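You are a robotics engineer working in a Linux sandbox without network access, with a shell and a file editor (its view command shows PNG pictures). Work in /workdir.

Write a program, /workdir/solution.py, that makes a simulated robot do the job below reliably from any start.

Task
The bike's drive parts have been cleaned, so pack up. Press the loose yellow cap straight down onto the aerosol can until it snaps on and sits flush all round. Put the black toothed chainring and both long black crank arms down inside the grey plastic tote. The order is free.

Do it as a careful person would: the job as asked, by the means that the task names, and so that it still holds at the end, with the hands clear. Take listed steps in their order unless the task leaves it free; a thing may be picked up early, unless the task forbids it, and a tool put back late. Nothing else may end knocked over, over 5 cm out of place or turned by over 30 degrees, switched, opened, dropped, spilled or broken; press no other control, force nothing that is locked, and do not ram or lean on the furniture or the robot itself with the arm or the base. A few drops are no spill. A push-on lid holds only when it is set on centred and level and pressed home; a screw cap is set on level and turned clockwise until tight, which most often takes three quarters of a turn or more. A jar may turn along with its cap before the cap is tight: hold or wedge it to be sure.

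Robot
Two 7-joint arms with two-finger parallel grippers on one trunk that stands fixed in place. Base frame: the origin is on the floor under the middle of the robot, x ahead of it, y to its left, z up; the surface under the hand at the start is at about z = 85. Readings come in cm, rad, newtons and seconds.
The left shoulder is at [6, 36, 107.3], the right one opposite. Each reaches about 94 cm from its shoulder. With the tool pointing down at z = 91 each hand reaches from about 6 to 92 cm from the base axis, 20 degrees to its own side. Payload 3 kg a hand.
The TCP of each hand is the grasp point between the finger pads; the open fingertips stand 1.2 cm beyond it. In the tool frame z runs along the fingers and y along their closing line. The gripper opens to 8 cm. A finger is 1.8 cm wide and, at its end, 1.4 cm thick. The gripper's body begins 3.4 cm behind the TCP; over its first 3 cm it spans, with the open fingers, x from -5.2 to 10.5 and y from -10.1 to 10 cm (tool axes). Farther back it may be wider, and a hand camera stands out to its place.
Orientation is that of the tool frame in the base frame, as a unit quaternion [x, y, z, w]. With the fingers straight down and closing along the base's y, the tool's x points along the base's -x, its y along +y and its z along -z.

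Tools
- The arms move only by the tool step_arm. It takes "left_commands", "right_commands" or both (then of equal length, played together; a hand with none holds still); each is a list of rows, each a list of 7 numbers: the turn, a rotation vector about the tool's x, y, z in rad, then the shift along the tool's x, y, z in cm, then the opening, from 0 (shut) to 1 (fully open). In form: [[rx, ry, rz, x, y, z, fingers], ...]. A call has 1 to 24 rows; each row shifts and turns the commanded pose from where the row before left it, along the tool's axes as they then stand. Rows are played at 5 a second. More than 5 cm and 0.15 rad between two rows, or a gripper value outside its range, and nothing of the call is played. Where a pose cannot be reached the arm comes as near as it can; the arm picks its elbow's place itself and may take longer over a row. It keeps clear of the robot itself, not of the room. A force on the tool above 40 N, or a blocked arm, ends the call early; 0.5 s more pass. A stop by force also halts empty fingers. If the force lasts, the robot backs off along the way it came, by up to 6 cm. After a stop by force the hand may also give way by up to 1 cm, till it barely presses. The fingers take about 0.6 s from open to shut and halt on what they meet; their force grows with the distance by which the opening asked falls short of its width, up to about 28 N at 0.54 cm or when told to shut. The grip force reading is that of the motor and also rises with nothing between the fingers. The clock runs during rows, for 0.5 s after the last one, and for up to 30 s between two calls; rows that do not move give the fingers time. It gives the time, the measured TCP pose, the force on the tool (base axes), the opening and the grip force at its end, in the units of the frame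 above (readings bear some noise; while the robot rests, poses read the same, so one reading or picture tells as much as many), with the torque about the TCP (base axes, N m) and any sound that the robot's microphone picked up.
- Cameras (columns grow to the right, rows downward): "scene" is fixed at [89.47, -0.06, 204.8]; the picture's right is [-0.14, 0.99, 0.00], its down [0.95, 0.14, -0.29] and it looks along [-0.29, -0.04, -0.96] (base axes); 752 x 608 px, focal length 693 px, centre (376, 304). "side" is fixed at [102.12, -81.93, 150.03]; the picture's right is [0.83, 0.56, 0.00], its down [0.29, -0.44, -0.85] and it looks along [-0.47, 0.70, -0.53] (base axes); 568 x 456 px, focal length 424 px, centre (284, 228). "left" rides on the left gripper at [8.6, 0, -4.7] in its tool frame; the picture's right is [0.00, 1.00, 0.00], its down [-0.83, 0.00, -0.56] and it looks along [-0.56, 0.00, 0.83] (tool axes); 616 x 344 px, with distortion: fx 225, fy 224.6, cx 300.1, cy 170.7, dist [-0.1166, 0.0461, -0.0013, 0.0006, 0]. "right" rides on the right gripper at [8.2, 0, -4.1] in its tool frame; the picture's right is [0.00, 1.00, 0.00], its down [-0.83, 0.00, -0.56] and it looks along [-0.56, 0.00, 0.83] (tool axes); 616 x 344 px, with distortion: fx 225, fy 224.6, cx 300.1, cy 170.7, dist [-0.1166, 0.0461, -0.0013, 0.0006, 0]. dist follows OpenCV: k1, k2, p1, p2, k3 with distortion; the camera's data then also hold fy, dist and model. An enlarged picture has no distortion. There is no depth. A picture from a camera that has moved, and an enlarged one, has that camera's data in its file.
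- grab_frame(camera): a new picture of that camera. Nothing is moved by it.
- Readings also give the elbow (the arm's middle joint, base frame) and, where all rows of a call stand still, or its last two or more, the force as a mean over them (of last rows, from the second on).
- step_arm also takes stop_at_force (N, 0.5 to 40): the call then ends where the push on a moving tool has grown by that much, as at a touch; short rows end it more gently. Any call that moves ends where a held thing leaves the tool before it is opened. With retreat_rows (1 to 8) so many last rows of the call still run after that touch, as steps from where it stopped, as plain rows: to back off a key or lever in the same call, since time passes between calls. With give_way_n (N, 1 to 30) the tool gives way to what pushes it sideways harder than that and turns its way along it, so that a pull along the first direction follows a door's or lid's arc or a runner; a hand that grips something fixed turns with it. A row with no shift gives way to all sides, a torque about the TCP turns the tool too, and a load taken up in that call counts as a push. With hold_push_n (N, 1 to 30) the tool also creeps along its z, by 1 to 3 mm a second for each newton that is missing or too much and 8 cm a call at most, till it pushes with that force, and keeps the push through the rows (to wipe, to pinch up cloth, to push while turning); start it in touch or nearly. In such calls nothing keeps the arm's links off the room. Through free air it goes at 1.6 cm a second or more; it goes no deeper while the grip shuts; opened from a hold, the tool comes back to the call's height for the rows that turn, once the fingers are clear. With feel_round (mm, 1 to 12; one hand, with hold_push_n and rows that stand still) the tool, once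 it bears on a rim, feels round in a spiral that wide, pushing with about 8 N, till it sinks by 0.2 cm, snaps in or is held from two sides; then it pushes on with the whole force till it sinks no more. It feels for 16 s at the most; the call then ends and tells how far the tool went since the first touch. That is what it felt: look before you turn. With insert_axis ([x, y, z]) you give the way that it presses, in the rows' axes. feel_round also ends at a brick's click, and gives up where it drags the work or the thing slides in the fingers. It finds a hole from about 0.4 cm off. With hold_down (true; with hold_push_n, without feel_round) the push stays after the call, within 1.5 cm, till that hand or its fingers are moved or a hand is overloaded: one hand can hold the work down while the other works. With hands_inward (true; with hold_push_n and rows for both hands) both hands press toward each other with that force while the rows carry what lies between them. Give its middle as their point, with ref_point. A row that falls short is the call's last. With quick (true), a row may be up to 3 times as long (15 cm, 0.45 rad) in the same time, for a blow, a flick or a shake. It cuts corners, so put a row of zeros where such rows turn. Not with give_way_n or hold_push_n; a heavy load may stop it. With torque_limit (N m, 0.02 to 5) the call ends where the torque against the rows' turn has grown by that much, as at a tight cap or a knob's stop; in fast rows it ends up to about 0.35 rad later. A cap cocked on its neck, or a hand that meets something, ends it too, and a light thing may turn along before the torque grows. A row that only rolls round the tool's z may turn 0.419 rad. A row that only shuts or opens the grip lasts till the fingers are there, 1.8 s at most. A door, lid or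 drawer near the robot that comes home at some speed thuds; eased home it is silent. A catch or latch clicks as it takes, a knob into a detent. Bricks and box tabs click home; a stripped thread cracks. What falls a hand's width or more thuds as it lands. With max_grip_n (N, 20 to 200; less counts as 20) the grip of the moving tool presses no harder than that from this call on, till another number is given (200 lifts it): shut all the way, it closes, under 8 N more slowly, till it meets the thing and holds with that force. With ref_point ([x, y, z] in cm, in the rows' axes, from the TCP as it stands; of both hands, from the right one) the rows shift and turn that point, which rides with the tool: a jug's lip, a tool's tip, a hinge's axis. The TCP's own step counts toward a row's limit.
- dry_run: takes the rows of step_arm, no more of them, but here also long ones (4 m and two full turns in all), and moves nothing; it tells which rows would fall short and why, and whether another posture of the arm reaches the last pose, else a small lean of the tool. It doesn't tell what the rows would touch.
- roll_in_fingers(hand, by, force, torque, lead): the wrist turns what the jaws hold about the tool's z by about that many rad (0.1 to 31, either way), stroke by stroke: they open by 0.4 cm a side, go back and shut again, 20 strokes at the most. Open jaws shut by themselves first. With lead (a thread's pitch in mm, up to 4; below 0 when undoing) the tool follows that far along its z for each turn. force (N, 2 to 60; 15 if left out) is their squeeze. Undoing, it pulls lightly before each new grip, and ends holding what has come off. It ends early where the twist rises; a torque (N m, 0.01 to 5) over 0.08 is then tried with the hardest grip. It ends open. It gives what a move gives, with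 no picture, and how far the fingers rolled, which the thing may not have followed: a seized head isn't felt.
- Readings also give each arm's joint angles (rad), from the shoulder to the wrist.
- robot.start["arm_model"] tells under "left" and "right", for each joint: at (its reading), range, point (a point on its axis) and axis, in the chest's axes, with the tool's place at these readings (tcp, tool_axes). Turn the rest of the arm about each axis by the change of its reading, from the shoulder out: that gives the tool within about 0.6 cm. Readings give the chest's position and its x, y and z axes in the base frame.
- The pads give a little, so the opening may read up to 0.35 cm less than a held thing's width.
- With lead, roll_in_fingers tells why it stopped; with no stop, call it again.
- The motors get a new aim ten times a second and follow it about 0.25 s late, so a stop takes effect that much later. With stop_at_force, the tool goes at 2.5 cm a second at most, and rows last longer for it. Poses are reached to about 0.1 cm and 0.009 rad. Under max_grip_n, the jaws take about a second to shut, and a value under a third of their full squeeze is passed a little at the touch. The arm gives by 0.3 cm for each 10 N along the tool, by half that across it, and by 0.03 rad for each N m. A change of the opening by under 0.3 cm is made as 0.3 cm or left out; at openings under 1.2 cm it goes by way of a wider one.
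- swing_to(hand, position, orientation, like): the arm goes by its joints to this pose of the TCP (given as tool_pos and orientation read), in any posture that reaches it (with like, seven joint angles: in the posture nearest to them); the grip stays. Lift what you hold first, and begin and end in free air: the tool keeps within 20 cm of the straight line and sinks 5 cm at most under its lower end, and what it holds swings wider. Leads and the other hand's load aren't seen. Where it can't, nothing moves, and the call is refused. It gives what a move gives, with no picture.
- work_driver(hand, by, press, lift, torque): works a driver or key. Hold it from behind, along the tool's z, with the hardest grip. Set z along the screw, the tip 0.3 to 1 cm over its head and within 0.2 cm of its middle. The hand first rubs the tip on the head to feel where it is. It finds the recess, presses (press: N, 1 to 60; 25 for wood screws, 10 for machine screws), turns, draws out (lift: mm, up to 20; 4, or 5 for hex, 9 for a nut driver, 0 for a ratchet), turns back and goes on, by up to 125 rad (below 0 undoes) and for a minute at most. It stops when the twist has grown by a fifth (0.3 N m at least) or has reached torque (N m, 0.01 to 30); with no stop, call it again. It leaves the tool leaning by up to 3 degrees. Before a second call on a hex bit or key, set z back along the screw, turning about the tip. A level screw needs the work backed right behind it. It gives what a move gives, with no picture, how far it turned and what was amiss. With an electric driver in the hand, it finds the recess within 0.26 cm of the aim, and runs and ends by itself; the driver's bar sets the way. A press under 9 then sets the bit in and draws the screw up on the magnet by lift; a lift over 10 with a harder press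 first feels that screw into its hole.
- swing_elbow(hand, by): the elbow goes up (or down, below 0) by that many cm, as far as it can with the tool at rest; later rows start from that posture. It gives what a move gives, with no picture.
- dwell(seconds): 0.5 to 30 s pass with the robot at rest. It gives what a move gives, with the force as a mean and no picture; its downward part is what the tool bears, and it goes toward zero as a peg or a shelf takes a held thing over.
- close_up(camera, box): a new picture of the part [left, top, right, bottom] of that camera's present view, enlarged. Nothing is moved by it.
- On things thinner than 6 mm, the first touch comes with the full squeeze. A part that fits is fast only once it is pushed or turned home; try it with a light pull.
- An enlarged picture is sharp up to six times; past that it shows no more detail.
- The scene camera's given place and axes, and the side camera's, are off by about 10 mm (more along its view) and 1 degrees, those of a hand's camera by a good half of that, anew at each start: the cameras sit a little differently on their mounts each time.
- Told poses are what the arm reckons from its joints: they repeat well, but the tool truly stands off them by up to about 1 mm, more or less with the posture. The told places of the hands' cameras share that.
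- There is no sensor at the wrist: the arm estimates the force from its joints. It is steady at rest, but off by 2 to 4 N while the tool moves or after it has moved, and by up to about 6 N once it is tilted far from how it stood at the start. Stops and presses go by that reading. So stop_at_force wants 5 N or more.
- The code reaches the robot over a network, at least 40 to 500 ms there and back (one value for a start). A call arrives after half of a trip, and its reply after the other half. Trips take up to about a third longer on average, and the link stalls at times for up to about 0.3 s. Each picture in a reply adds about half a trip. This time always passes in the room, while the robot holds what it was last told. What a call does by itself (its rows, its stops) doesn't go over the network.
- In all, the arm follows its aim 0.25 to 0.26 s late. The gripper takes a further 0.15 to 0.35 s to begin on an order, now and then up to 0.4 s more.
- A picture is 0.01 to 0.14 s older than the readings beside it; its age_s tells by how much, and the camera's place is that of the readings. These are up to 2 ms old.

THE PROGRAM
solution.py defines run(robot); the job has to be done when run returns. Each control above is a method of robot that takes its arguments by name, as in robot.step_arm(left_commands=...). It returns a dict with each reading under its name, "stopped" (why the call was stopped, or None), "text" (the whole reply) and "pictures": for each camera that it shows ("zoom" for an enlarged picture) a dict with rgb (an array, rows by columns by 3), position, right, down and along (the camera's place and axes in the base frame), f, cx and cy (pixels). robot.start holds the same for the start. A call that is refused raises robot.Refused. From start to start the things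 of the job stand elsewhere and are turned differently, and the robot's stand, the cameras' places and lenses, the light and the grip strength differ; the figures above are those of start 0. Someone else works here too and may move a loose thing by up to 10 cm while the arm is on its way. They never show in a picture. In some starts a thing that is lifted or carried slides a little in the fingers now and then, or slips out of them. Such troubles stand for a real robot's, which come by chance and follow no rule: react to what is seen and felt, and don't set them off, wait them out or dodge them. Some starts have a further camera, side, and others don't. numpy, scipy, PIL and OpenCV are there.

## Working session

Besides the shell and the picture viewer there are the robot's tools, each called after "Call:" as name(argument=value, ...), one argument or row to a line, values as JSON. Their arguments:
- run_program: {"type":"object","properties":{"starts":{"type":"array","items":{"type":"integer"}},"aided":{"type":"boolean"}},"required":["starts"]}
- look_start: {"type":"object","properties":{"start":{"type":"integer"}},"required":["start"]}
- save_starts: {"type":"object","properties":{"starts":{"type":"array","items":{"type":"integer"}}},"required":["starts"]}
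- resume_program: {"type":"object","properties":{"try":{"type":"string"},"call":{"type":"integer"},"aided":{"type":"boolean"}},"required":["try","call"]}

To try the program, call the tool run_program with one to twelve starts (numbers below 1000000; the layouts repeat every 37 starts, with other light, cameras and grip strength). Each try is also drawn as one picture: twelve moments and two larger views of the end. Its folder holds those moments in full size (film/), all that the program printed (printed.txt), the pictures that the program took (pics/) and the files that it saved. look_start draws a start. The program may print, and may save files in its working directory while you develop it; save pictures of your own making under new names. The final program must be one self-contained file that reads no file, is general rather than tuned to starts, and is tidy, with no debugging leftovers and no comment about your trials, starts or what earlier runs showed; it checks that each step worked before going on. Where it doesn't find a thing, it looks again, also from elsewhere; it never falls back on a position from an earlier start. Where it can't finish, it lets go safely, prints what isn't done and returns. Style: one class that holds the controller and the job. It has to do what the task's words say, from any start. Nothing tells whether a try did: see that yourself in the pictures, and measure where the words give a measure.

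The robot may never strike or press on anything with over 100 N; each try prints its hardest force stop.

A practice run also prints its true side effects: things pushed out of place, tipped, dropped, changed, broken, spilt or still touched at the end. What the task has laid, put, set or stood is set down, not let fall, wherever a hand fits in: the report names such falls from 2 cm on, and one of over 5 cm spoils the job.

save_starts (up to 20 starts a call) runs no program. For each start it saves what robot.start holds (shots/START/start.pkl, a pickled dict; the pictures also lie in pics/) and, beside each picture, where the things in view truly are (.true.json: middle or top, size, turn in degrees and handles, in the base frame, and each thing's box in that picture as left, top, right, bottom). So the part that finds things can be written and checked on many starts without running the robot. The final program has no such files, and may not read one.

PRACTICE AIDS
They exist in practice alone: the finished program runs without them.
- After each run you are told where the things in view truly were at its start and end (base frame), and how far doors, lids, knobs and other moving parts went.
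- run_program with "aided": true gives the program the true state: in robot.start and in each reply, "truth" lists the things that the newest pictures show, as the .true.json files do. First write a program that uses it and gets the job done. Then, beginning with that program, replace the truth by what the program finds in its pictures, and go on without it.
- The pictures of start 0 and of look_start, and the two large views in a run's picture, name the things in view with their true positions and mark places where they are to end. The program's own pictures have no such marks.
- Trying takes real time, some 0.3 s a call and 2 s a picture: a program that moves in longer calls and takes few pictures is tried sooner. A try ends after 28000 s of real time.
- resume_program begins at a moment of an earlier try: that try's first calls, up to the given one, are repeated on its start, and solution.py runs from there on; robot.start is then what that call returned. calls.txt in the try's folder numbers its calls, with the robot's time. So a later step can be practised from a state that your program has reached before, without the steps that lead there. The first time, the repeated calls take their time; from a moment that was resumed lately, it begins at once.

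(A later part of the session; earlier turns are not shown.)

```bash
cd /workdir/dev; cat core.py | sed -n 420,1100p
```

```text
    def snap(self, hand):
        view = dict(self.call("grab_frame", camera=hand)["pictures"][hand])
        view.update(hand=hand, tool=self.pose(hand),
                    arms={h: (self.joints(h), self.width(h)) for h in SIDE})
        return view

    def camera(self, view):
        return view["tool"] @ self.mount[view["hand"]]

    def project(self, view, points):
        """The pixels at which a view shows points of the base frame."""
        local = apply(np.linalg.inv(self.camera(view)), points)
        depth = np.maximum(local[..., 2], 1e-3)
        x, y = np.clip(local[..., 0] / depth, -5, 5), np.clip(local[..., 1] / depth, -5, 5)
        k1, k2, p1, p2, k3 = view.get("dist", np.zeros(5))
        r2 = x * x + y * y
        gain = 1 + r2 * (k1 + r2 * (k2 + r2 * k3))
        x, y = x * gain + 2 * p1 * x * y + p2 * (r2 + 2 * x * x), y * gain + p1 * (r2 + 2 * y * y) + 2 * p2 * x * y
        return np.stack([view["cx"] + view["f"] * x, view["cy"] + view.get("fy", view["f"]) * y], -1)

    def pixel_rays(self, view):
        """The unit ray of each pixel, in the camera's frame."""
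        if view["hand"] not in self.rays:
            rows, columns = view["rgb"].shape[:2]
            pixels = np.stack(np.meshgrid(np.arange(columns), np.arange(rows)), -1).reshape(-1, 1, 2)
            lens = np.array([[view["f"], 0, view["cx"]], [0, view.get("fy", view["f"]), view["cy"]], [0, 0, 1]])
            flat = cv2.undistortPointsIter(pixels.astype(float), lens, np.array(view.get("dist", np.zeros(5))),
                                           None, None, (cv2.TERM_CRITERIA_COUNT, 20, 0))
            rays = np.dstack([flat.reshape(rows, columns, 2), np.ones((rows, columns))])
            self.rays[view["hand"]] = rays / np.linalg.norm(rays, axis=2, keepdims=True)
        return self.rays[view["hand"]]

    def sample(self, view, image, points):
        """The values of one of a view's images at points of the base frame; nan outside of it."""
        pixels = self.project(view, points).astype(np.float32).reshape(-1, 2)
        padded = np.pad(pixels, ((0, -len(pixels) % 1024), (0, 0))).reshape(-1, 1024, 2)
        values = cv2.remap(image, padded, None, cv2.INTER_LINEAR, borderValue=(np.nan,) * 4)
        return values.reshape(-1, *image.shape[2:])[:len(pixels)].reshape(*points.shape[:-1], *image.shape[2:])

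    def develop(self, view):
        """Add the images that the finders work on, with the robot blanked out."""
        smooth = cv2.GaussianBlur(view["rgb"].astype(np.float32), (0, 0), 0.8)
        red, green, blue = np.moveaxis(smooth, 2, 0)
        warmth = np.log((red + 12) / (blue + 12))
        hue = (green - blue) / np.maximum(red - blue, 10)
        bench = (warmth > 0.5) & (red > 60) & (hue > 0.2) & (hue < 0.62)
        if bench.mean() > 0.03:
            level, usual_warmth, usual_hue = (np.median(image[bench]) for image in (red, warmth, hue))
        else:
            level, usual_warmth, usual_hue = 1.5 * np.median(red), 0.9, 0.47
        warm = np.clip((warmth / usual_warmth - 0.4) / 0.3, 0, 1)
        images = {
            "rgb_level": smooth / level,
            "bench": warm * np.clip((red / level - 0.25) / 0.1, 0, 1) * (abs(hue - usual_hue + 0.04) < 0.17),
            "light": np.clip(np.log(np.maximum(red / level, 0.01) / 0.18) / np.log(0.75 / 0.18), 0, 1),
            "grey": (1 - warm) * np.minimum(green / level, 1),
            "yellow": np.clip((hue - usual_hue - 0.05) / 0.1, 0, 1) * np.clip(warmth / usual_warmth / 0.15 - 2.5, 0, 1)}
        balls = []
        for hand, (q, gap) in view["arms"].items():
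            centres, radii = self.spheres(hand, q, gap)
            balls.append(np.column_stack([centres[0], radii + 0.35]))
        rays, hidden = self.pixel_rays(view).astype(np.float32), np.zeros(red.shape, bool)
        balls = np.vstack(balls)
        for centre, radius in zip(apply(np.linalg.inv(self.camera(view)), balls[:, :3]), balls[:, 3]):
            if centre[2] > 0 and centre @ centre > (radius + 2) ** 2:
                hidden |= rays @ centre.astype(np.float32) > np.sqrt(centre @ centre - radius ** 2)
        for name, image in images.items():
            view[name] = image.astype(np.float32)
            view[name][hidden] = np.nan
        view["rgb_level"][ndimage.binary_dilation(ndimage.binary_opening(view["yellow"] > 0.5, iterations=4),
                                                  iterations=4)] = np.nan
        return view

    def look(self, hand):
        return self.develop(self.snap(hand))

    def look_at(self, hand, x, y, yaw, pitch, distance):
        """Take a picture of a point on the bench; none if the arm cannot get there."""
        tool = pointing_down(yaw, pitch)
        camera = tool @ self.mount[hand]
        goal = shift(*([x, y, self.bench] - distance * camera[:3, 2] - camera[:3, 3])) @ tool
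        q, reached = self.solve(hand, goal)
        if not reached[0]:
            return None
        self.go(hand, goal, q[0])
        return self.snap(hand)

    def calibrate(self, hand, views):
        """Correct a hand camera's mount so that all views agree on the grain of the bench."""
        step, features = 0.15, []
        middle = np.mean([spot[:2] for spot in SURVEY[hand][1:]], 0)
        points = grid(middle, 28, step, self.bench)
        finder = cv2.SIFT_create(3000, contrastThreshold=0.005, enable_precise_upscale=True)
        for view in views:
            self.develop(view)
            flat = np.nan_to_num(self.sample(view, view["rgb"][..., 1].astype(np.float32), points))
            mask = ndimage.uniform_filter(np.nan_to_num(self.sample(view, view["bench"], points)), 11) > 0.85
            keys, looks = finder.detectAndCompute(flat.astype(np.uint8), mask.astype(np.uint8))
            if len(keys) > 30:
                places = points[0, 0] + step * np.array([[key.pt[1], key.pt[0], 0] for key in keys])
                features.append((places[:, :2], looks, view["tool"], apply(np.linalg.inv(self.camera(view)), places)))
        pairs = []
        for (xy_a, looks_a, tool_a, rays_a), (xy_b, looks_b, tool_b, rays_b) in itertools.combinations(features, 2):
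            near = (np.linalg.norm(xy_a[:, None] - xy_b, axis=2) < 7).astype(np.uint8)
            matches = [(m[0].queryIdx, m[0].trainIdx) for m in cv2.BFMatcher().knnMatch(looks_a, looks_b, 2, mask=near)
                       if len(m) == 2 and m[0].distance < 0.8 * m[1].distance]
            if len(matches) >= 25:
                a, b = np.array(matches).T
                good = cv2.findHomography(xy_a[a], xy_b[b], cv2.RANSAC, 0.25)[1].ravel() > 0
                if good.sum() >= 25:
                    pairs.append((tool_a, rays_a[a[good]], tool_b, rays_b[b[good]]))
        if len(pairs) < 4:
            return False

        def mounted(x):
            return self.mount[hand] @ shift(*x[:3]) @ turn("xyz", x[3:6])

        def on_bench(camera, rays, z):
            rays = rays @ camera[:3, :3].T
            return camera[:2, 3] + rays[:, :2] * (z - camera[2, 3]) / rays[:, 2:]

        def misfit(x):
            mount = mounted(x)
            return np.concatenate([(on_bench(ta @ mount, a, x[6]) - on_bench(tb @ mount, b, x[6])).ravel()
                                   for ta, a, tb, b in pairs])

        fit = least_squares(misfit, [0, 0, 0, 0, 0, 0, self.bench], loss="soft_l1", f_scale=0.1)
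        if np.median(abs(fit.fun)) > 0.15:
            return False
        self.mount[hand], self.bench = mounted(fit.x), fit.x[6]
        return True

    def carve(self, views):
        """Heights on the bench: space is free wherever some view sees bare bench through it."""
        levels = np.arange(16) + 0.5
        cells = grid(AREA_MIDDLE, AREA_REACH, 1.0, self.bench)
        voxels = cells[:, :, None] + levels[:, None] * [0, 0, 1]
        solid = np.ones(voxels.shape[:3], bool)
        for view in views:
            solid &= ~(self.sample(view, view["bench"], voxels) > 0.8)
        solid[..., :5] = np.maximum.accumulate(solid[..., 4::-1], 2)[..., ::-1]  # fill under overhangs
        self.clutter = np.cumprod(solid, 2).sum(2).astype(float)

    # ------------------------------------------------------------------ finding things

    def match(self, views, kind, middle, reach, step, angles=(0,), together=False):
        """Correlate a thing's template with views laid flat at its height: points, scores, angles.

        The best view counts at each point, or with together the sum of all.
        """
        channel, height, size = {"tote": ("grey", TOTE_HEIGHT, 25.5), "crank": ("light", 1.3, 11.6),
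                                 "ring": ("light", 1.3, 11.0), "hub": ("light", 1.9, 3.1),
                                 "cap": ("yellow", 2.3, 6.0)}[kind]
        margin = int(size / step)
        patch = grid((0, 0), margin * step, step, 0.0)
        points = grid(middle, np.add(reach, margin * step), step, self.bench + height)
        shape = [fft.next_fast_len(n, real=True) for n in points.shape[:2]]
        points_in = points[margin:-margin, margin:-margin]
        spectra = []
        for view in views:
            flat = self.sample(view, view[channel], points)
            seen, flat = np.isfinite(flat).astype(np.float32), np.nan_to_num(flat)
            spectra.append(fft.rfft2(np.array([seen, seen, seen, flat, flat, flat * flat]), shape))
        best, best_angle = np.full(points_in.shape[:2], -1.0), np.zeros(points_in.shape[:2])
        for angle in angles:
            local = apply(turn("z", -angle), patch)
            wanted = template(kind, local[..., 0], local[..., 1]).astype(np.float32)
            used, wanted = np.isfinite(wanted).astype(np.float32), np.nan_to_num(wanted)
            kernels = fft.rfft2(np.array([used, wanted, wanted * wanted]), shape).conj()[[0, 1, 2, 0, 1, 0]]
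            scores = []
            for spectrum in spectra:
                sums = fft.irfft2(spectrum * kernels, shape)[:, :len(best), :best.shape[1]]
                t, tt, f, ft, ff = sums[1:] / np.maximum(sums[0], 1)
                spread = (np.maximum(tt - t * t, 0) + 0.003) * (np.maximum(ff - f * f, 0) + 0.003)
                scores.append((ft - f * t) / np.sqrt(spread) * np.sqrt(np.maximum(sums[0], 0) / used.sum()))
            score = np.sum(scores, 0) if together else np.max(scores, 0)
            best_angle[score > best] = angle
            best = np.maximum(best, score)
        return points_in, best, best_angle

    def can_scores(self, views, points, blur):
        """How well the can's edges show in the views if it stands at the points."""
        spokes, up, points, scores = circle(1, 0, 16), np.array([0, 0, 1.0]), points[..., None, :], []
        for view in views:
            side = np.cross(up, self.camera(view)[:3, 3] - points)
            side /= np.linalg.norm(side, axis=-1, keepdims=True)
            circles = np.broadcast_to(spokes, (*points.shape[:-2], 16, 3))
            out = np.concatenate([circles, circles, side.repeat(6, -2), -side.repeat(6, -2)], -2)
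            radius = np.array([CAN_RADIUS] * 16 + [1.45] * 16 + [CAN_RADIUS] * 12)[:, None]
            height = np.array([CAN_SHOULDER] * 16 + [15.0] * 16 + [6, 7.5, 9, 10, 11, 12] * 2)[:, None]
            edge, along = points + radius * out + height * up, np.cross(up, out)
            along[..., 32:, :] = up
            across, lengthwise = (
                np.minimum(np.linalg.norm(self.sample(view, view["rgb_level"], edge + blur * way)
                                          - self.sample(view, view["rgb_level"], edge - blur * way), axis=-1), 0.4)
                for way in (out, along))
            top = self.sample(view, view["grey"], points + 2.2 * spokes[::2] + 14 * up)
            metal = np.clip(np.nan_to_num(top).mean(-1) / 0.4, 0, 1)
            scores.append(np.nan_to_num(across - lengthwise).mean(-1) / 0.4 * metal)
        return np.sort(scores, 0)[-3:].mean(0)

    def find(self, name, views, near=None, reach=14.0):
        """The pose of a thing in the views, searched round a pose or all over; none if it doesn't show."""
        kind = name.split()[0]
        middle, reach = (AREA_MIDDLE, AREA_REACH) if near is None else (near[:2, 3], reach)
        if kind == "can":
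            points = grid(middle, reach, 0.5 if near is None else 0.3, self.bench)
            scores, angles = np.zeros((2, *points.shape[:2]))
            tall = (self.height_at(self.clutter, points) > 3) | (near is not None)
            scores[tall] = self.can_scores(views, points[tall], 0.4)
        else:
            angles = {"tote": np.arange(0, 180, 2), "crank": np.arange(0, 360, 5)}.get(kind, (0,))
            points, scores, angles = self.match(views, kind, middle, reach, 0.45, angles, together=kind == "tote")
        for other in self.places.keys() - {name}:
            if kind == "crank" == other.split()[0]:
                scores[self.edge_distance(other, points) < 0] = -1
        k = np.unravel_index(np.argmax(scores), scores.shape)
        middle, angle, self.score = points[k][:2], angles[k], scores[k]
        self.fine = 0
        if scores[k] < 0.8 * LEAST_SCORE[kind]:
            return None
        if kind == "can":
            points = grid(middle, 0.7, 0.05, self.bench)
            scores, angles = ndimage.gaussian_filter(self.can_scores(views, points, 0.17), 1), np.zeros(points.shape[:2])
        elif kind == "cap":
            rough = shift(*middle, self.bench)
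            if near is None:
                return rough
            fitted, misfit = self.fit_cap(views[0], rough, lambda x: shift(x[0], x[1]) @ rough)
            return fitted if misfit < 0.35 else None
        else:
            angles = (0,) if kind == "ring" else angle + np.arange(-4, 4.1, 1.0) / (2 if kind == "tote" else 1)
            points, scores, angles = self.match(views, "hub" if kind == "ring" else kind, middle, 1.2,
                                                {"tote": 0.2, "crank": 0.12, "ring": 0.06}[kind], angles,
                                                together=kind == "tote")
        k = np.unravel_index(np.argmax(scores), scores.shape)
        self.fine = scores[k]
        if scores[k] < LEAST_SCORE[kind]:
            return None
        return shift(*points[k][:2], self.bench) @ turn("z", angles[k])

    def covers(self, name, pose, view):
        """The share of a thing's core, if it lies at a pose, that has the thing's colour in a view."""
        kind = name.split()[0]
        if kind == "crank":
            core = grid((0.5, 0), (7, 0.5), 0.5, 1.3).reshape(-1, 3)
        else:
            core = np.vstack([circle(*ring) for ring in {"ring": ((8.3, 0.9), (2.7, 1.9)),
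                                                         "cap": ((2.6, 0.7), (2.6, 3.8))}[kind]])
        values = self.sample(view, view["yellow"] if kind == "cap" else 1 - view["light"], apply(pose, core))
        return (values > 0.5).sum() / max(np.isfinite(values).sum(), 10)

    def fit_cap(self, view, guess, motions):
        """Fit the cap's silhouette to the yellow patch where it is expected: its pose and the misfit.
< truncated lines 256-307 >
...e(name, cells) < 1.2] = 0

    def locate(self, *names):
        """Make sure that the places of some things are known."""
        if not self.places.keys() >= set(names):
            if self.held:
                self.put_back()
            self.survey()
        for name in names:
            if name not in self.places:
                raise Setback("the %s is not to be seen" % name)

    def look_again(self, name, views):
        """Bring a thing's place up to date from nearby views; tell whether it stands where it stood."""
        old, new = self.places[name], self.find(name, views, self.places[name])
        if new is None:
            del self.places[name]
            raise Setback("the %s is no longer where it was" % name)
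        if abs((heading(new) - heading(old) + 180) % 360 - 180) > 90 and name == "tote":
            new = new @ turn("z", 180)
        self.places[name] = new
        distance, angle = apart(old, new)
        return distance < 1.0 and angle < 5

    # ------------------------------------------------------------------ taking and setting down

    def grasps(self, name):
        """The tool poses at which a thing can be taken, in its own frame, and their costs."""
        kind = name.split()[0]
        if kind != "crank":
            leans = list(itertools.product(range(0, 360, 10), (0, -10, -18, -26) if kind == "cap" else (0,)))
            return (np.array([shift(z=GRIP[kind]["height"]) @ pointing_down(*lean) for lean in leans]),
                    np.array([0.002 * pitch ** 2 for _, pitch in leans]))
        poses, costs = [], []
        for offset, yaw, pitch, roll in itertools.product((0, -1, 1, -2, 2, -3.5, 3.5), (0, 180),
                                                          (0, -10, 10, -18, 18, -25, -32, -40), (0, -5, 5, -11, 11)):
            lift = 0.9 * np.sin(np.radians(abs(pitch))) + 4 * np.sin(np.radians(abs(roll)))
            poses.append(shift(CRANK_BALANCE + offset, 0, GRIP[kind]["height"] + 0.6 * lift)
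                         @ pointing_down(yaw, pitch, roll))
            costs.append(0.2 * offset ** 2 + 0.002 * pitch ** 2 + 0.02 * roll ** 2)
        return np.array(poses), np.array(costs)

    def plan_grasp(self, name):
        """The best way to take a thing: cost, hand, the tool pose in the thing's frame, and joints."""
        poses, costs = self.grasps(name)
        hands = [hand for hand in SIDE if hand in self.calibrated] or list(SIDE)
        cost, hand, k, q = self.choose(hands, self.places[name] @ poses, costs, GRIP[name.split()[0]]["open"],
                                       self.distance_field(name), way_along_fingers)
        return cost, hand, None if hand is None else poses[k], q

    def drag_clear(self, name, cost):
        """Slide a crank to where the hand has more room round it; tell whether that was worth doing."""
        place, field = self.places[name], self.distance_field(name)
        body = grid((0, 0), (11, 3), 0.5, 0.0).reshape(-1, 3)
        body = apply(place, body[outline("crank", body[:, 0], body[:, 1]) < 0.7])
        heights, slides, costs = self.height_map(name), [], []
        for length, angle in itertools.product((3, 5, 7, 9, 11, 13), np.radians(np.arange(0, 360, 15))):
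            slide = length * np.array([np.cos(angle), np.sin(angle), 0])
            swept = body + np.linspace(0.3, 1, 6)[:, None, None] * slide
            if self.edge_distance("tote", swept).min() > -0.5:
                slides.append(shift(*slide))
                costs.append(0.15 * length + 0.3 * (self.height_at(heights, swept) > 0.5).sum(1).max())
        grasps = [shift(CRANK_BALANCE, 0, GRIP["crank"]["height"]) @ pointing_down(yaw) for yaw in (0, 180)]
        after, hand, k, _ = self.choose(SIDE, [slide @ place @ grasp for slide in slides for grasp in grasps],
                                        np.repeat(costs, 2), GRIP["crank"]["open"] + 2, field, way_along_fingers)
        if after > cost - 2:
            return False
        slide, top = slides[k // 2], place @ shift(CRANK_BALANCE, 0, HEIGHT["crank"] + 1.1)
        leans = list(itertools.product(range(0, 360, 15), (0, -8, 8, -16, 16, -24, 24, -32, -40)))
        poses = np.array([top @ shift(z=-1.2) @ pointing_down(*lean) @ shift(z=-1.2) for lean in leans])
        risk, hand, k, q = self.choose(SIDE, poses, [0.003 * pitch ** 2 for _, pitch in leans], 0, field,
                                       lambda ends: [slide @ ends, *way_along_fingers(ends)])
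        if risk > max(cost, MOST_RISK):
            return False
        self.hover(hand, poses[k], q, FULL_GAP / 2)
        if not self.look_again(name, [self.look(hand)]):
            return True
        touch = self.places[name] @ np.linalg.inv(place) @ poses[k]
        self.fingers(hand, 0)
        self.reach(hand, touch @ shift(z=-2), stop_at_force=CAREFUL_FORCE)
        self.line(hand, shift(z=-1.6) @ touch, step=0.5, stop_at_force=TOUCH_FORCE)
        start = self.pose(hand)
        stopped = self.line(hand, slide @ start, step=0.6, hold_push_n=8)
        self.places[name] = shift(*(self.pose(hand) - start)[:2, 3]) @ self.places[name]
        self.line(hand, self.pose(hand) @ shift(z=-HOVER))
        if stopped:
            raise Setback(stopped)
        self.fingers(hand, FULL_GAP / 2)
        self.look_again(name, [self.look(hand)])
        return True

    def hover(self, hand, pose, q, gap):
        """Bring the tool to where its camera sees what lies at a pose."""
        above = pose @ shift(z=-HOVER)
        self.go(hand, above, q)
        self.fingers(hand, gap)

    def take(self, name):
        """Pick a thing up from the bench."""
        kind = name.split()[0]
        grip = GRIP[kind]
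        for _ in range(6):
            cost, hand, grasp, q = self.plan_grasp(name)
            if kind == "crank" and cost > EASY_RISK and self.drag_clear(name, cost):
                continue
            if cost > MOST_RISK:
                del self.places[name]
                raise Setback("there is no room to take the %s" % name)
            self.hover(hand, self.places[name] @ grasp, q, FULL_GAP if kind == "ring" else grip["open"])
            if self.look_again(name, [self.look(hand)]):
                break
        else:
            raise Setback("the %s does not stay put" % name)
        goal = self.places[name] @ grasp
        self.reach(hand, goal @ shift(z=-grip["clear"]), tolerance=0.2, step=2.0, stop_at_force=CAREFUL_FORCE)
        cover = self.covers(name, self.places[name], self.look(hand))
        if cover < 0.85:
            raise Setback("the %s has been moved" % name)
        self.fingers(hand, grip["open"])
        if self.line(hand, goal, step=1.0, stop_at_force=TOUCH_FORCE) and apart(self.pose(hand), goal)[0] > 0.5:
            raise Setback("the fingers met something on the way to the %s" % name)
        self.fingers(hand, grip["shut"])
        self.held = hand, name, np.linalg.inv(self.pose(hand)) @ self.places[name]
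        self.check_hold()
        self.reach(hand, shift(z=3.5) @ self.pose(hand), step=1.0, tolerance=1.0)
        self.check_hold()

    def check_hold(self):
        """Raise a setback if the fingers no longer stand as they do on the held thing."""
        hand, name, _ = self.held
        least, most = GRIP[name.split()[0]]["holds"]
        if not least < self.width(hand) < most:
            raise Setback("the %s is not in the fingers" % name)

    def let_go(self):
        """Free the held thing, and draw the fingers back from it."""
        hand, name, grip = self.held
        self.places[name], self.held = self.pose(hand) @ grip, None
        self.fingers(hand, GRIP[name.split()[0]]["free"])
        self.line(hand, shift(z=2.5) @ self.pose(hand), step=1.0)
        self.rise(hand)

    def lower(self, hand, goal):
        """Lower the held thing till it rests on something; tell how far above the goal that is."""
        self.reach(hand, shift(z=20) @ goal)
        for height, step in ((4.0, 2.0), (-1.5, 0.4)):
            if self.line(hand, shift(z=height) @ goal, step=step, stop_at_force=TOUCH_FORCE):
                break
        self.check_hold()
        return self.pose(hand)[2, 3] - goal[2, 3]

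    # ------------------------------------------------------------------ the job

    def plan_stowing(self):
        """The best place in the tote for the held thing: the tool pose in the tote's frame, and joints."""
        hand, name, grip = self.held
        kind, tote = name.split()[0], self.places["tote"]
        body = grid((0, 0), 11, 1.0, 0.0).reshape(-1, 3)
        body = body[outline(kind, body[:, 0], body[:, 1]) < 0.6]
        tips = apply(np.linalg.inv(grip), np.array([[0, y * GRIP[kind]["free"] / 2, 1] for y in (-1.7, -1.2, 1.2, 1.7)]))
        spots = grid((0, 0), (16, 11), 1.0, TOTE_FLOOR).reshape(-1, 3)
        packed, poses, costs = self.done - {"cap"}, [], []
        for yaw in range(0, 360, 15):
            points = apply(turn("z", yaw), np.vstack([body, tips])) + spots[:, None]
            room = -outline("tote", points[..., 0], points[..., 1]).max(1) - TOTE_LIP
            points, fits = apply(tote, points[room > 0.6]), spots[room > 0.6]
            cost = 1.5 * np.maximum(2 - room[room > 0.6], 0) ** 2
            for other in packed:
                gap = self.edge_distance(other, points).min(1)
                cost += np.interp(gap, [-5, 0, 0.5, 6], [3.5, 1, 0.6, 0] if other == "ring" else [7, 6, 1, 0])
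            if not packed:
                cost += 0.6 * apply(tote, fits)[:, 1] * SIDE[hand] if kind == "ring" else -0.3 * abs(fits[:, 0])
            poses += [shift(*spot) @ turn("z", yaw) @ np.linalg.inv(grip) for spot in fits]
            costs += cost.tolist()
        best = np.argsort(costs)[:2500]
        poses, costs = np.array(poses)[best], np.array(costs)[best]
        cost, hand, k, q = self.choose([hand], tote @ poses, costs - costs[0], GRIP[kind]["free"],
                                       self.distance_field(name), way_from_above, elbows=(0.0, -0.5, 0.5))
        if cost > 2 * MOST_RISK:
            raise Setback("there is no room in the tote for the %s" % name)
        return poses[k], q

    def pack(self, name):
        """Put a thing down in the tote."""
        self.locate("tote", name)
        if not self.held:
            self.take(name)
        hand = self.held[0]
        other = OTHER[hand]
        for _ in range(4):
            spot, q = self.plan_stowing()
            self.park(other)
            self.travel(hand, self.places["tote"] @ spot, q)
            self.check_hold()
            self.park(other, min(SIDE[other] * self.places["tote"][1, 3] + 42, 52))
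            self.fingers(other, FULL_GAP)
            self.covers(name, self.pose(hand) @ self.held[2], self.look(hand))
            if self.look_again("tote", [self.look(other)]):
                break
        else:
            raise Setback("the tote does not stay put")
        if self.lower(hand, self.places["tote"] @ spot) > 5:
            raise Setback("the %s met something on its way into the tote" % name)
        self.let_go()
        self.done.add(name)

    def cap_can(self, name):
        """Press the cap onto the can."""
        self.locate("tote", "can", name)
        if not self.held:
            self.take(name)
        hand, _, taken = self.held
        for _ in range(4):
            seat = self.places["can"] @ shift(z=CAP_SEAT)
            poses = np.array([seat @ turn("z", yaw) @ np.linalg.inv(taken) for yaw in range(0, 360, 10)])
            cost, _, k, q = self.choose([hand], poses, np.zeros(len(poses)), FULL_GAP, self.distance_field("can"),
                                        lambda ends: [shift(z=4) @ ends, np.array([beside_can(end) for end in ends])])
            if cost > MOST_RISK:
                raise Setback("there is no room round the can")
            self.go(hand, beside_can(poses[k]), q)
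            self.check_hold()
            view = self.look(hand)
            if self.look_again("can", [view]):
                break
        else:
            raise Setback("the can does not stay put")
        tool, squeeze = self.pose(hand), np.diag([1, self.width(hand) / (2 * CAN_RADIUS), 1, 1])
        fitted, misfit = self.fit_cap(view, tool @ taken, lambda x: (
            tool @ shift(x[0], x[1], x[2]) @ turn("y", 10 * x[3]) @ squeeze @ taken))
        grip = np.linalg.inv(squeeze) @ np.linalg.inv(tool) @ fitted
        goal = self.places["can"] @ shift(z=CAP_SEAT) @ turn("z", 10 * k) @ np.linalg.inv(grip)
        self.reach(hand, shift(z=7) @ goal)
        self.reach(hand, shift(z=4.2) @ goal, tolerance=0.12)
        self.heard.clear()
        if not self.line(hand, shift(z=1.2) @ goal, step=0.5, stop_at_force=TOUCH_FORCE):
            self.line(hand, shift(z=-3) @ goal, step=0.4, stop_at_force=PRESS_FORCE)
        if "snap" not in " ".join(self.heard):
            self.line(hand, shift(z=6) @ goal, step=1.5)
            raise Setback("the cap did not snap on")
        self.line(hand, shift(z=0.3) @ self.pose(hand))
        self.let_go()
        self.done.add(name)
        self.look(hand)

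    def recover(self):
        """After a setback, get both hands up, and forget the place of a thing that got away."""
        if self.held:
            try:
                self.check_hold()
            except Setback:
                hand, name, _ = self.held
                self.held = None
                self.places.pop(name, None)
                self.fingers(hand, GRIP[name.split()[0]]["free"])
        for hand in SIDE:
            if self.pose(hand)[2, 3] < self.bench + TOTE_HEIGHT:
                self.line(hand, self.pose(hand) @ shift(z=-3), step=1.5)
            self.rise(hand)

    def put_back(self):
        """Set the held thing down where it was taken."""
        hand, name, grip = self.held
        goal = self.places[name] @ np.linalg.inv(grip)
        self.travel(hand, goal, self.solve(hand, goal)[0][0])
        self.lower(hand, goal)
        self.let_go()

    def attempt(self, step, *arguments):
        """Run a step; tell whether it went through."""
        try:
            step(*arguments)
        except (Setback, self.robot.Refused) as trouble:
            print("Setback: %s" % trouble)
            return False
        return True

    def work(self):
        for name in ("cap", "ring", "crank 1", "crank 2"):
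            for _ in range(ATTEMPTS):
                if name in self.done or self.attempt(self.cap_can if name == "cap" else self.pack, name):
                    break
                self.attempt(self.recover)
            if self.held:
                self.attempt(self.put_back)
        for hand in SIDE:
            self.attempt(self.park, hand)
        left = [name for name in ("cap", "ring", "crank 1", "crank 2") if name not in self.done]
        print("Not done: " + ", ".join(left) if left else "The can is capped and the parts are in the tote.")


def run(robot):
    Packer(robot).work()
```

```bash
cd /workdir/dev; sed -n 672,730p core.py; cat debug.py; cat off.py; cat lg.sh; cat build.sh; cat ed.py
```

```text
    def fit_cap(self, view, guess, motions):
        """Fit the cap's silhouette to the yellow patch where it is expected: its pose and the misfit.

        motions turns a vector of six small numbers into a pose of the cap.
        """
        spokes, model = circle(1, 0)[:, :2], np.vstack([circle(r, z) for r, z in CAP_PROFILE])
        yellow = ndimage.binary_opening(view["yellow"] > 0.5, iterations=2)
        labels, count = ndimage.label(yellow)
        expected = np.zeros(yellow.shape, np.uint8)
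        cv2.fillConvexPoly(expected, cv2.convexHull(self.project(view, apply(guess, model)).astype(np.int32)), 1)
        overlap = np.bincount(labels[expected > 0], minlength=count + 2)[1:]
        if overlap.max() < 0.3 * max(expected.sum(), 100):
            return None, np.inf
        patch = ndimage.binary_fill_holes(labels == 1 + np.argmax(overlap))
        clear = ndimage.binary_erosion(np.isfinite(view["yellow"]), iterations=3)
        sharp = ndimage.morphological_gradient(ndimage.uniform_filter(np.nan_to_num(view["yellow"]), 3), 5) > 0.7
        border = ndimage.binary_dilation(patch) & ~ndimage.binary_erosion(patch) & clear & sharp
        rays = self.pixel_rays(view)[border]
        if len(rays) < 40:
            return None, np.inf
        contour, from_base = rays[:, :2] / rays[:, 2:], np.linalg.inv(self.camera(view))
        distance = apply(from_base @ guess, model)[:, 2].mean()

        def misfit(x):
            local = apply(from_base @ motions(x), model)
            support = (local[:, :2] / np.maximum(local[:, 2:], 0.5) @ spokes.T).max(0)
            return np.append((contour @ spokes.T - support).max(1) * distance, 0.01 * x)

        fit = least_squares(misfit, np.zeros(6), loss="cauchy", f_scale=0.07, diff_step=None)
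        return motions(fit.x), np.percentile(abs(fit.fun), 70)

    def survey(self):
        """Look over the bench, each time from other places, and find what is still to be dealt with."""
        aside = 7.0 * np.array([np.cos(2.4 * self.surveys), np.sin(2.4 * self.surveys)]) * (self.surveys > 0)
        self.surveys += 1
        views = []
        for hand, spots in SURVEY.items():
            self.fingers(hand, FULL_GAP)
            own = [self.look_at(hand, x + aside[0], y + aside[1], *rest) for x, y, *rest in spots]
            own = [view for view in own if view]
            if hand not in self.calibrated and self.calibrate(hand, own):
                self.calibrated.add(hand)
            views += own
        views = [self.develop(view) for view in views]
        self.places = {name: pose for name, pose in self.places.items() if name in self.done}
        self.carve(views)
        for name in NAMES:
            if name not in self.done and not (name == "can" and "cap" in self.done):
                pose = self.find(name, views)
                if pose is not None:
                    self.places[name] = pose
        cells = grid(AREA_MIDDLE, AREA_REACH, 1.0, self.bench)
        for name in self.places.keys() - {"tote"}:
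            self.clutter[self.edge_distance(name, cells) < 1.2] = 0

    def locate(self, *names):
        """Make sure that the places of some things are known."""
        if not self.places.keys() >= set(names):


# ======================================================================== debug tail
import pickle, time, traceback, functools
def log(*a): open('log.txt','a').write(' '.join(str(x) for x in a)+'\n')
TN={'tote':['grey tote'],'can':['brake cleaner can'],'cap':['lid'],'ring':['chainring'],'crank':['left crank arm','right crank arm']}
def r2(x): return np.round(np.array(x,float),2).tolist()
class Dbg(Packer):
    def __init__(s,robot):
        s.truth={}; s.views=[]; s.t0=time.time(); s.depth=0; s.events=[]
        super().__init__(robot); s.up(robot.start)
    def up(s,rep):
        for t in rep.get('truth',[]) or []: s.truth[t['name']]=t
    def log(s,*a): log('%5.1f %5.0f'%(s.state['time_s'],time.time()-s.t0),' '*s.depth,*a)
    def call(s,control,**k):
        if control=='swing_to': s.log('   joints',r2(s.joints(k['hand'])),'like',r2(k['like']))
        rep=super().call(control,**k); s.up(rep); s.ncall=getattr(s,'ncall',0)+1
        h='left' if 'left_commands' in k or k.get('hand')=='left' else 'right'
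        if control!='grab_frame':
            o={a:b for a,b in k.items() if not a.endswith('commands') and a not in('position','orientation','like')}
            s.log('  #%d'%s.ncall,control,h,o,'->',s.state[h+'_tool_pos'],'gap',s.width(h),'F',s.state[h+'_ft_force'],'STOP '+str(rep['stopped'])[:130] if rep['stopped'] else '',rep.get('heard') or '')
        return rep
    def snap(s,hand):
        v=super().snap(hand); n=len(s.views)
        s.views.append(dict(v,truth=dict(s.truth),mount=dict(s.mount),bench=s.bench,held=s.held,places=dict(s.places))); v['n']=n
        pickle.dump(s.views[-1],open('v%02d.pkl'%n,'wb'))
        s.log('  #%d'%s.ncall,'view',n,hand); return v
    def err(s,name,p):
        c=[s.truth[n] for n in TN[name.split()[0]] if n in s.truth]
        if not c or p is None: return ''
        t=min(c,key=lambda t:np.linalg.norm(p[:2,3]-t['centre'][:2]))
        return 'ERR %s %s (truth %s tilt %s)'%(r2(p[:2,3]-t['centre'][:2]),round((heading(p)-t['yaw']+180)%360-180,1) if name[:2] in('cr','to') else '',t['centre'],t['tilt'])
    def find(s,name,views,*a,**k):
        t=time.time(); p=super().find(name,views,*a,**k)
        s.log('find',name,None if p is None else (r2(p[:2,3]),round(heading(p))),'score',r2(getattr(s,'score',0)),r2(getattr(s,'fine',0)),s.err(name,p),'%.1fs'%(time.time()-t)); return p
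    def fit_cap(s,*a,**k):
        p,m=super().fit_cap(*a,**k)
        if p is not None:
            c=p@shift(z=CAP_HEIGHT/2); s.log('fit_cap',r2(c[:3,3]),'tilt',r2(np.degrees(np.arccos(min(1,p[2,2])))),'misfit',r2(m),s.err('cap',c))
        else: s.log('fit_cap none')
        return p,m
    def covers(s,n,p,v):
        c=super().covers(n,p,v); s.log('covers',n,r2(c),s.err(n,p)); return c
    def calibrate(s,h,v):
        m=s.mount[h]; ok=super().calibrate(h,v); s.log('calibrate',h,ok,r2(s.bench),r2(s.mount[h][:3,3]),r2(apart(m,s.mount[h]))); return ok
    def choose(s,hands,poses,costs,*a,**k):
        t=time.time(); r=super().choose(hands,poses,costs,*a,**k)
        if r[1]:
            p=np.array(poses)[r[2]]; s.log('choose',r[1],'cost',r2(r[0]),'base',r2(np.array(costs)[r[2]]),'at',r2(p[:3,3]),'z',r2(p[:3,2]),'camyaw',round(heading(p)%360-180),'q',r2(r[3]),'%.1fs'%(time.time()-t))
        else: s.log('choose none')
        return r
    def locate(s,*a):
        n=s.surveys
        try: super().locate(*a)
        finally:
            if s.surveys>n: s.dump()
    def dump(s):
        cv2.imwrite('clutter%d.png'%s.surveys,cv2.resize((s.clutter*15).astype(np.uint8),None,fx=6,fy=6,interpolation=0))
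        pickle.dump((s.clutter,s.places,s.mount,s.bench),open('clutter%d.pkl'%s.surveys,'wb'))
def wrap(n):
    f=getattr(Packer,n)
    def g(s,*a,**k):
        s.log(n,*[x for x in a if isinstance(x,str)]); s.depth+=1
        try: return f(s,*a,**k)
        except Setback as e: s.log('SETBACK',e); raise
        finally: s.depth-=1
    setattr(Dbg,n,g)
for n in('survey','take','drag_clear','pack','cap_can','recover','put_back','let_go','lower','check_job','right_cap'):
    if hasattr(Packer,n): wrap(n)
def run(robot):
    P=Dbg(robot)
    try: MAIN(P)
    except Exception: log(traceback.format_exc()); print('CRASH',traceback.format_exc()[-120:])
    P.log('END')
def MAIN(P): P.work()
import sys,time,pickle,json,glob,os; sys.path.insert(0,'/workdir/dev')
import numpy as np, cv2
import core
from core import *
from truth import truth
class Fake:
    class Refused(Exception): pass
    def __init__(s,st): s.start=pickle.load(open(f'/workdir/shots/{st%37}/start.pkl','rb'))
def rundir(r): return glob.glob(f'/workdir/runs/{r}*')[0] if not os.path.isdir(f'/workdir/runs/{r}') else f'/workdir/runs/{r}'
def load(r):
    d=rundir(r); st=int(d.split('start')[1].split('_')[0]); P=Packer(Fake(st))
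    V=[pickle.load(open(f,'rb')) for f in sorted(glob.glob(d+'/v[0-9]*.pkl'),key=lambda f:int(os.path.basename(f)[1:-4]))]
    if os.path.exists(d+'/clutter1.pkl'): P.clutter,P.places,P.mount,P.bench=pickle.load(open(d+'/clutter1.pkl','rb'))
    else: P.mount,P.bench=V[-1]['mount'],V[-1]['bench']
    return P,V
def tp(T,n): t=T[n]; return shift(*t['centre'][:2],85)@turn('z',t['yaw'])
def big(v,k=2): return cv2.resize(v['rgb'][...,::-1],None,fx=k,fy=k,interpolation=cv2.INTER_CUBIC)
def dots(P,v,im,pts,col=(0,255,0),k=2):
    for u in P.project(v,pts).reshape(-1,2): cv2.circle(im,tuple(int(x) for x in (u+.5)*k),1,col,-1)
def circle(c,r,z,n=60): a=np.linspace(0,2*np.pi,n); return np.c_[c[0]+r*np.cos(a),c[1]+r*np.sin(a),np.full(n,z)]
def tile(ims,cols,out='/workdir/dev/m1.png'):
    ims=[i if i.ndim==3 else np.dstack([i]*3) for i in ims]
    H=max(i.shape[0] for i in ims);W=max(i.shape[1] for i in ims)
    ims=[cv2.copyMakeBorder(i.astype(np.uint8),0,H-i.shape[0],0,W-i.shape[1],cv2.BORDER_CONSTANT) for i in ims]
    while len(ims)%cols: ims.append(np.zeros_like(ims[0]))
    cv2.imwrite(out,np.vstack([np.hstack(ims[k:k+cols]) for k in range(0,len(ims),cols)]))
#!/bin/bash
# lg.sh run pattern
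for d in /workdir/runs/$1*; do echo "== $(basename $d)"; grep -E "$2" $d/log.txt | sed -E 's/ +/ /g; s/\(truth.*tilt ([0-9]+)\)/t\1/; s/, /,/g; s/the force on the tool changed.*/FORCE/' | cut -c1-${3:-170}; done
#!/bin/bash
# build.sh            -> clean solution.py ; build.sh dbg [extra.py] -> with debug tail
cd /workdir/dev
if [ "$1" = dbg ]; then cat core.py debug.py $2 > ../solution.py; else cp core.py ../solution.py; fi
python -m py_compile ../solution.py && echo built
s=open('/workdir/dev/core.py').read()
def rep(a,b):
    global s
    assert s.count(a)==1,(s.count(a),a)
    s=s.replace(a,b)
def between(a,b,new):
    global s
    assert s.count(a)==1,(s.count(a),a)
    i=s.index(a); j=s.index(b,i); s=s[:i]+new+s[j:]
def save(): open('/workdir/dev/core.py','w').write(s)
```

```bash
cd /workdir; ls runs; ls runs/011_start3 | head -30; du -sh runs; df -h . | tail -1
```

```text
003_start0
004_start0
005_start0
005_start21
005_start3
005_start4
006_start0
007_start0
008_start0
009_start0
010_start10
010_start13
010_start21
010_start3
010_start35
010_start4
011_start10
011_start14
011_start3
011_start32
011_start42
011_start53
011_start61
011_start63
calls.txt
clutter1.pkl
clutter1.png
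clutter10.pkl
clutter10.png
clutter11.pkl
clutter11.png
clutter12.pkl
clutter12.png
clutter13.pkl
clutter13.png
clutter2.pkl
clutter2.png
clutter3.pkl
clutter3.png
clutter4.pkl
clutter4.png
clutter5.pkl
clutter5.png
clutter6.pkl
clutter6.png
clutter7.pkl
clutter7.png
clutter8.pkl
clutter8.png
clutter9.pkl
clutter9.png
film
film.png
log.txt
1.7G	runs
/dev/vda        252G  3.3G   78G   4% /
```

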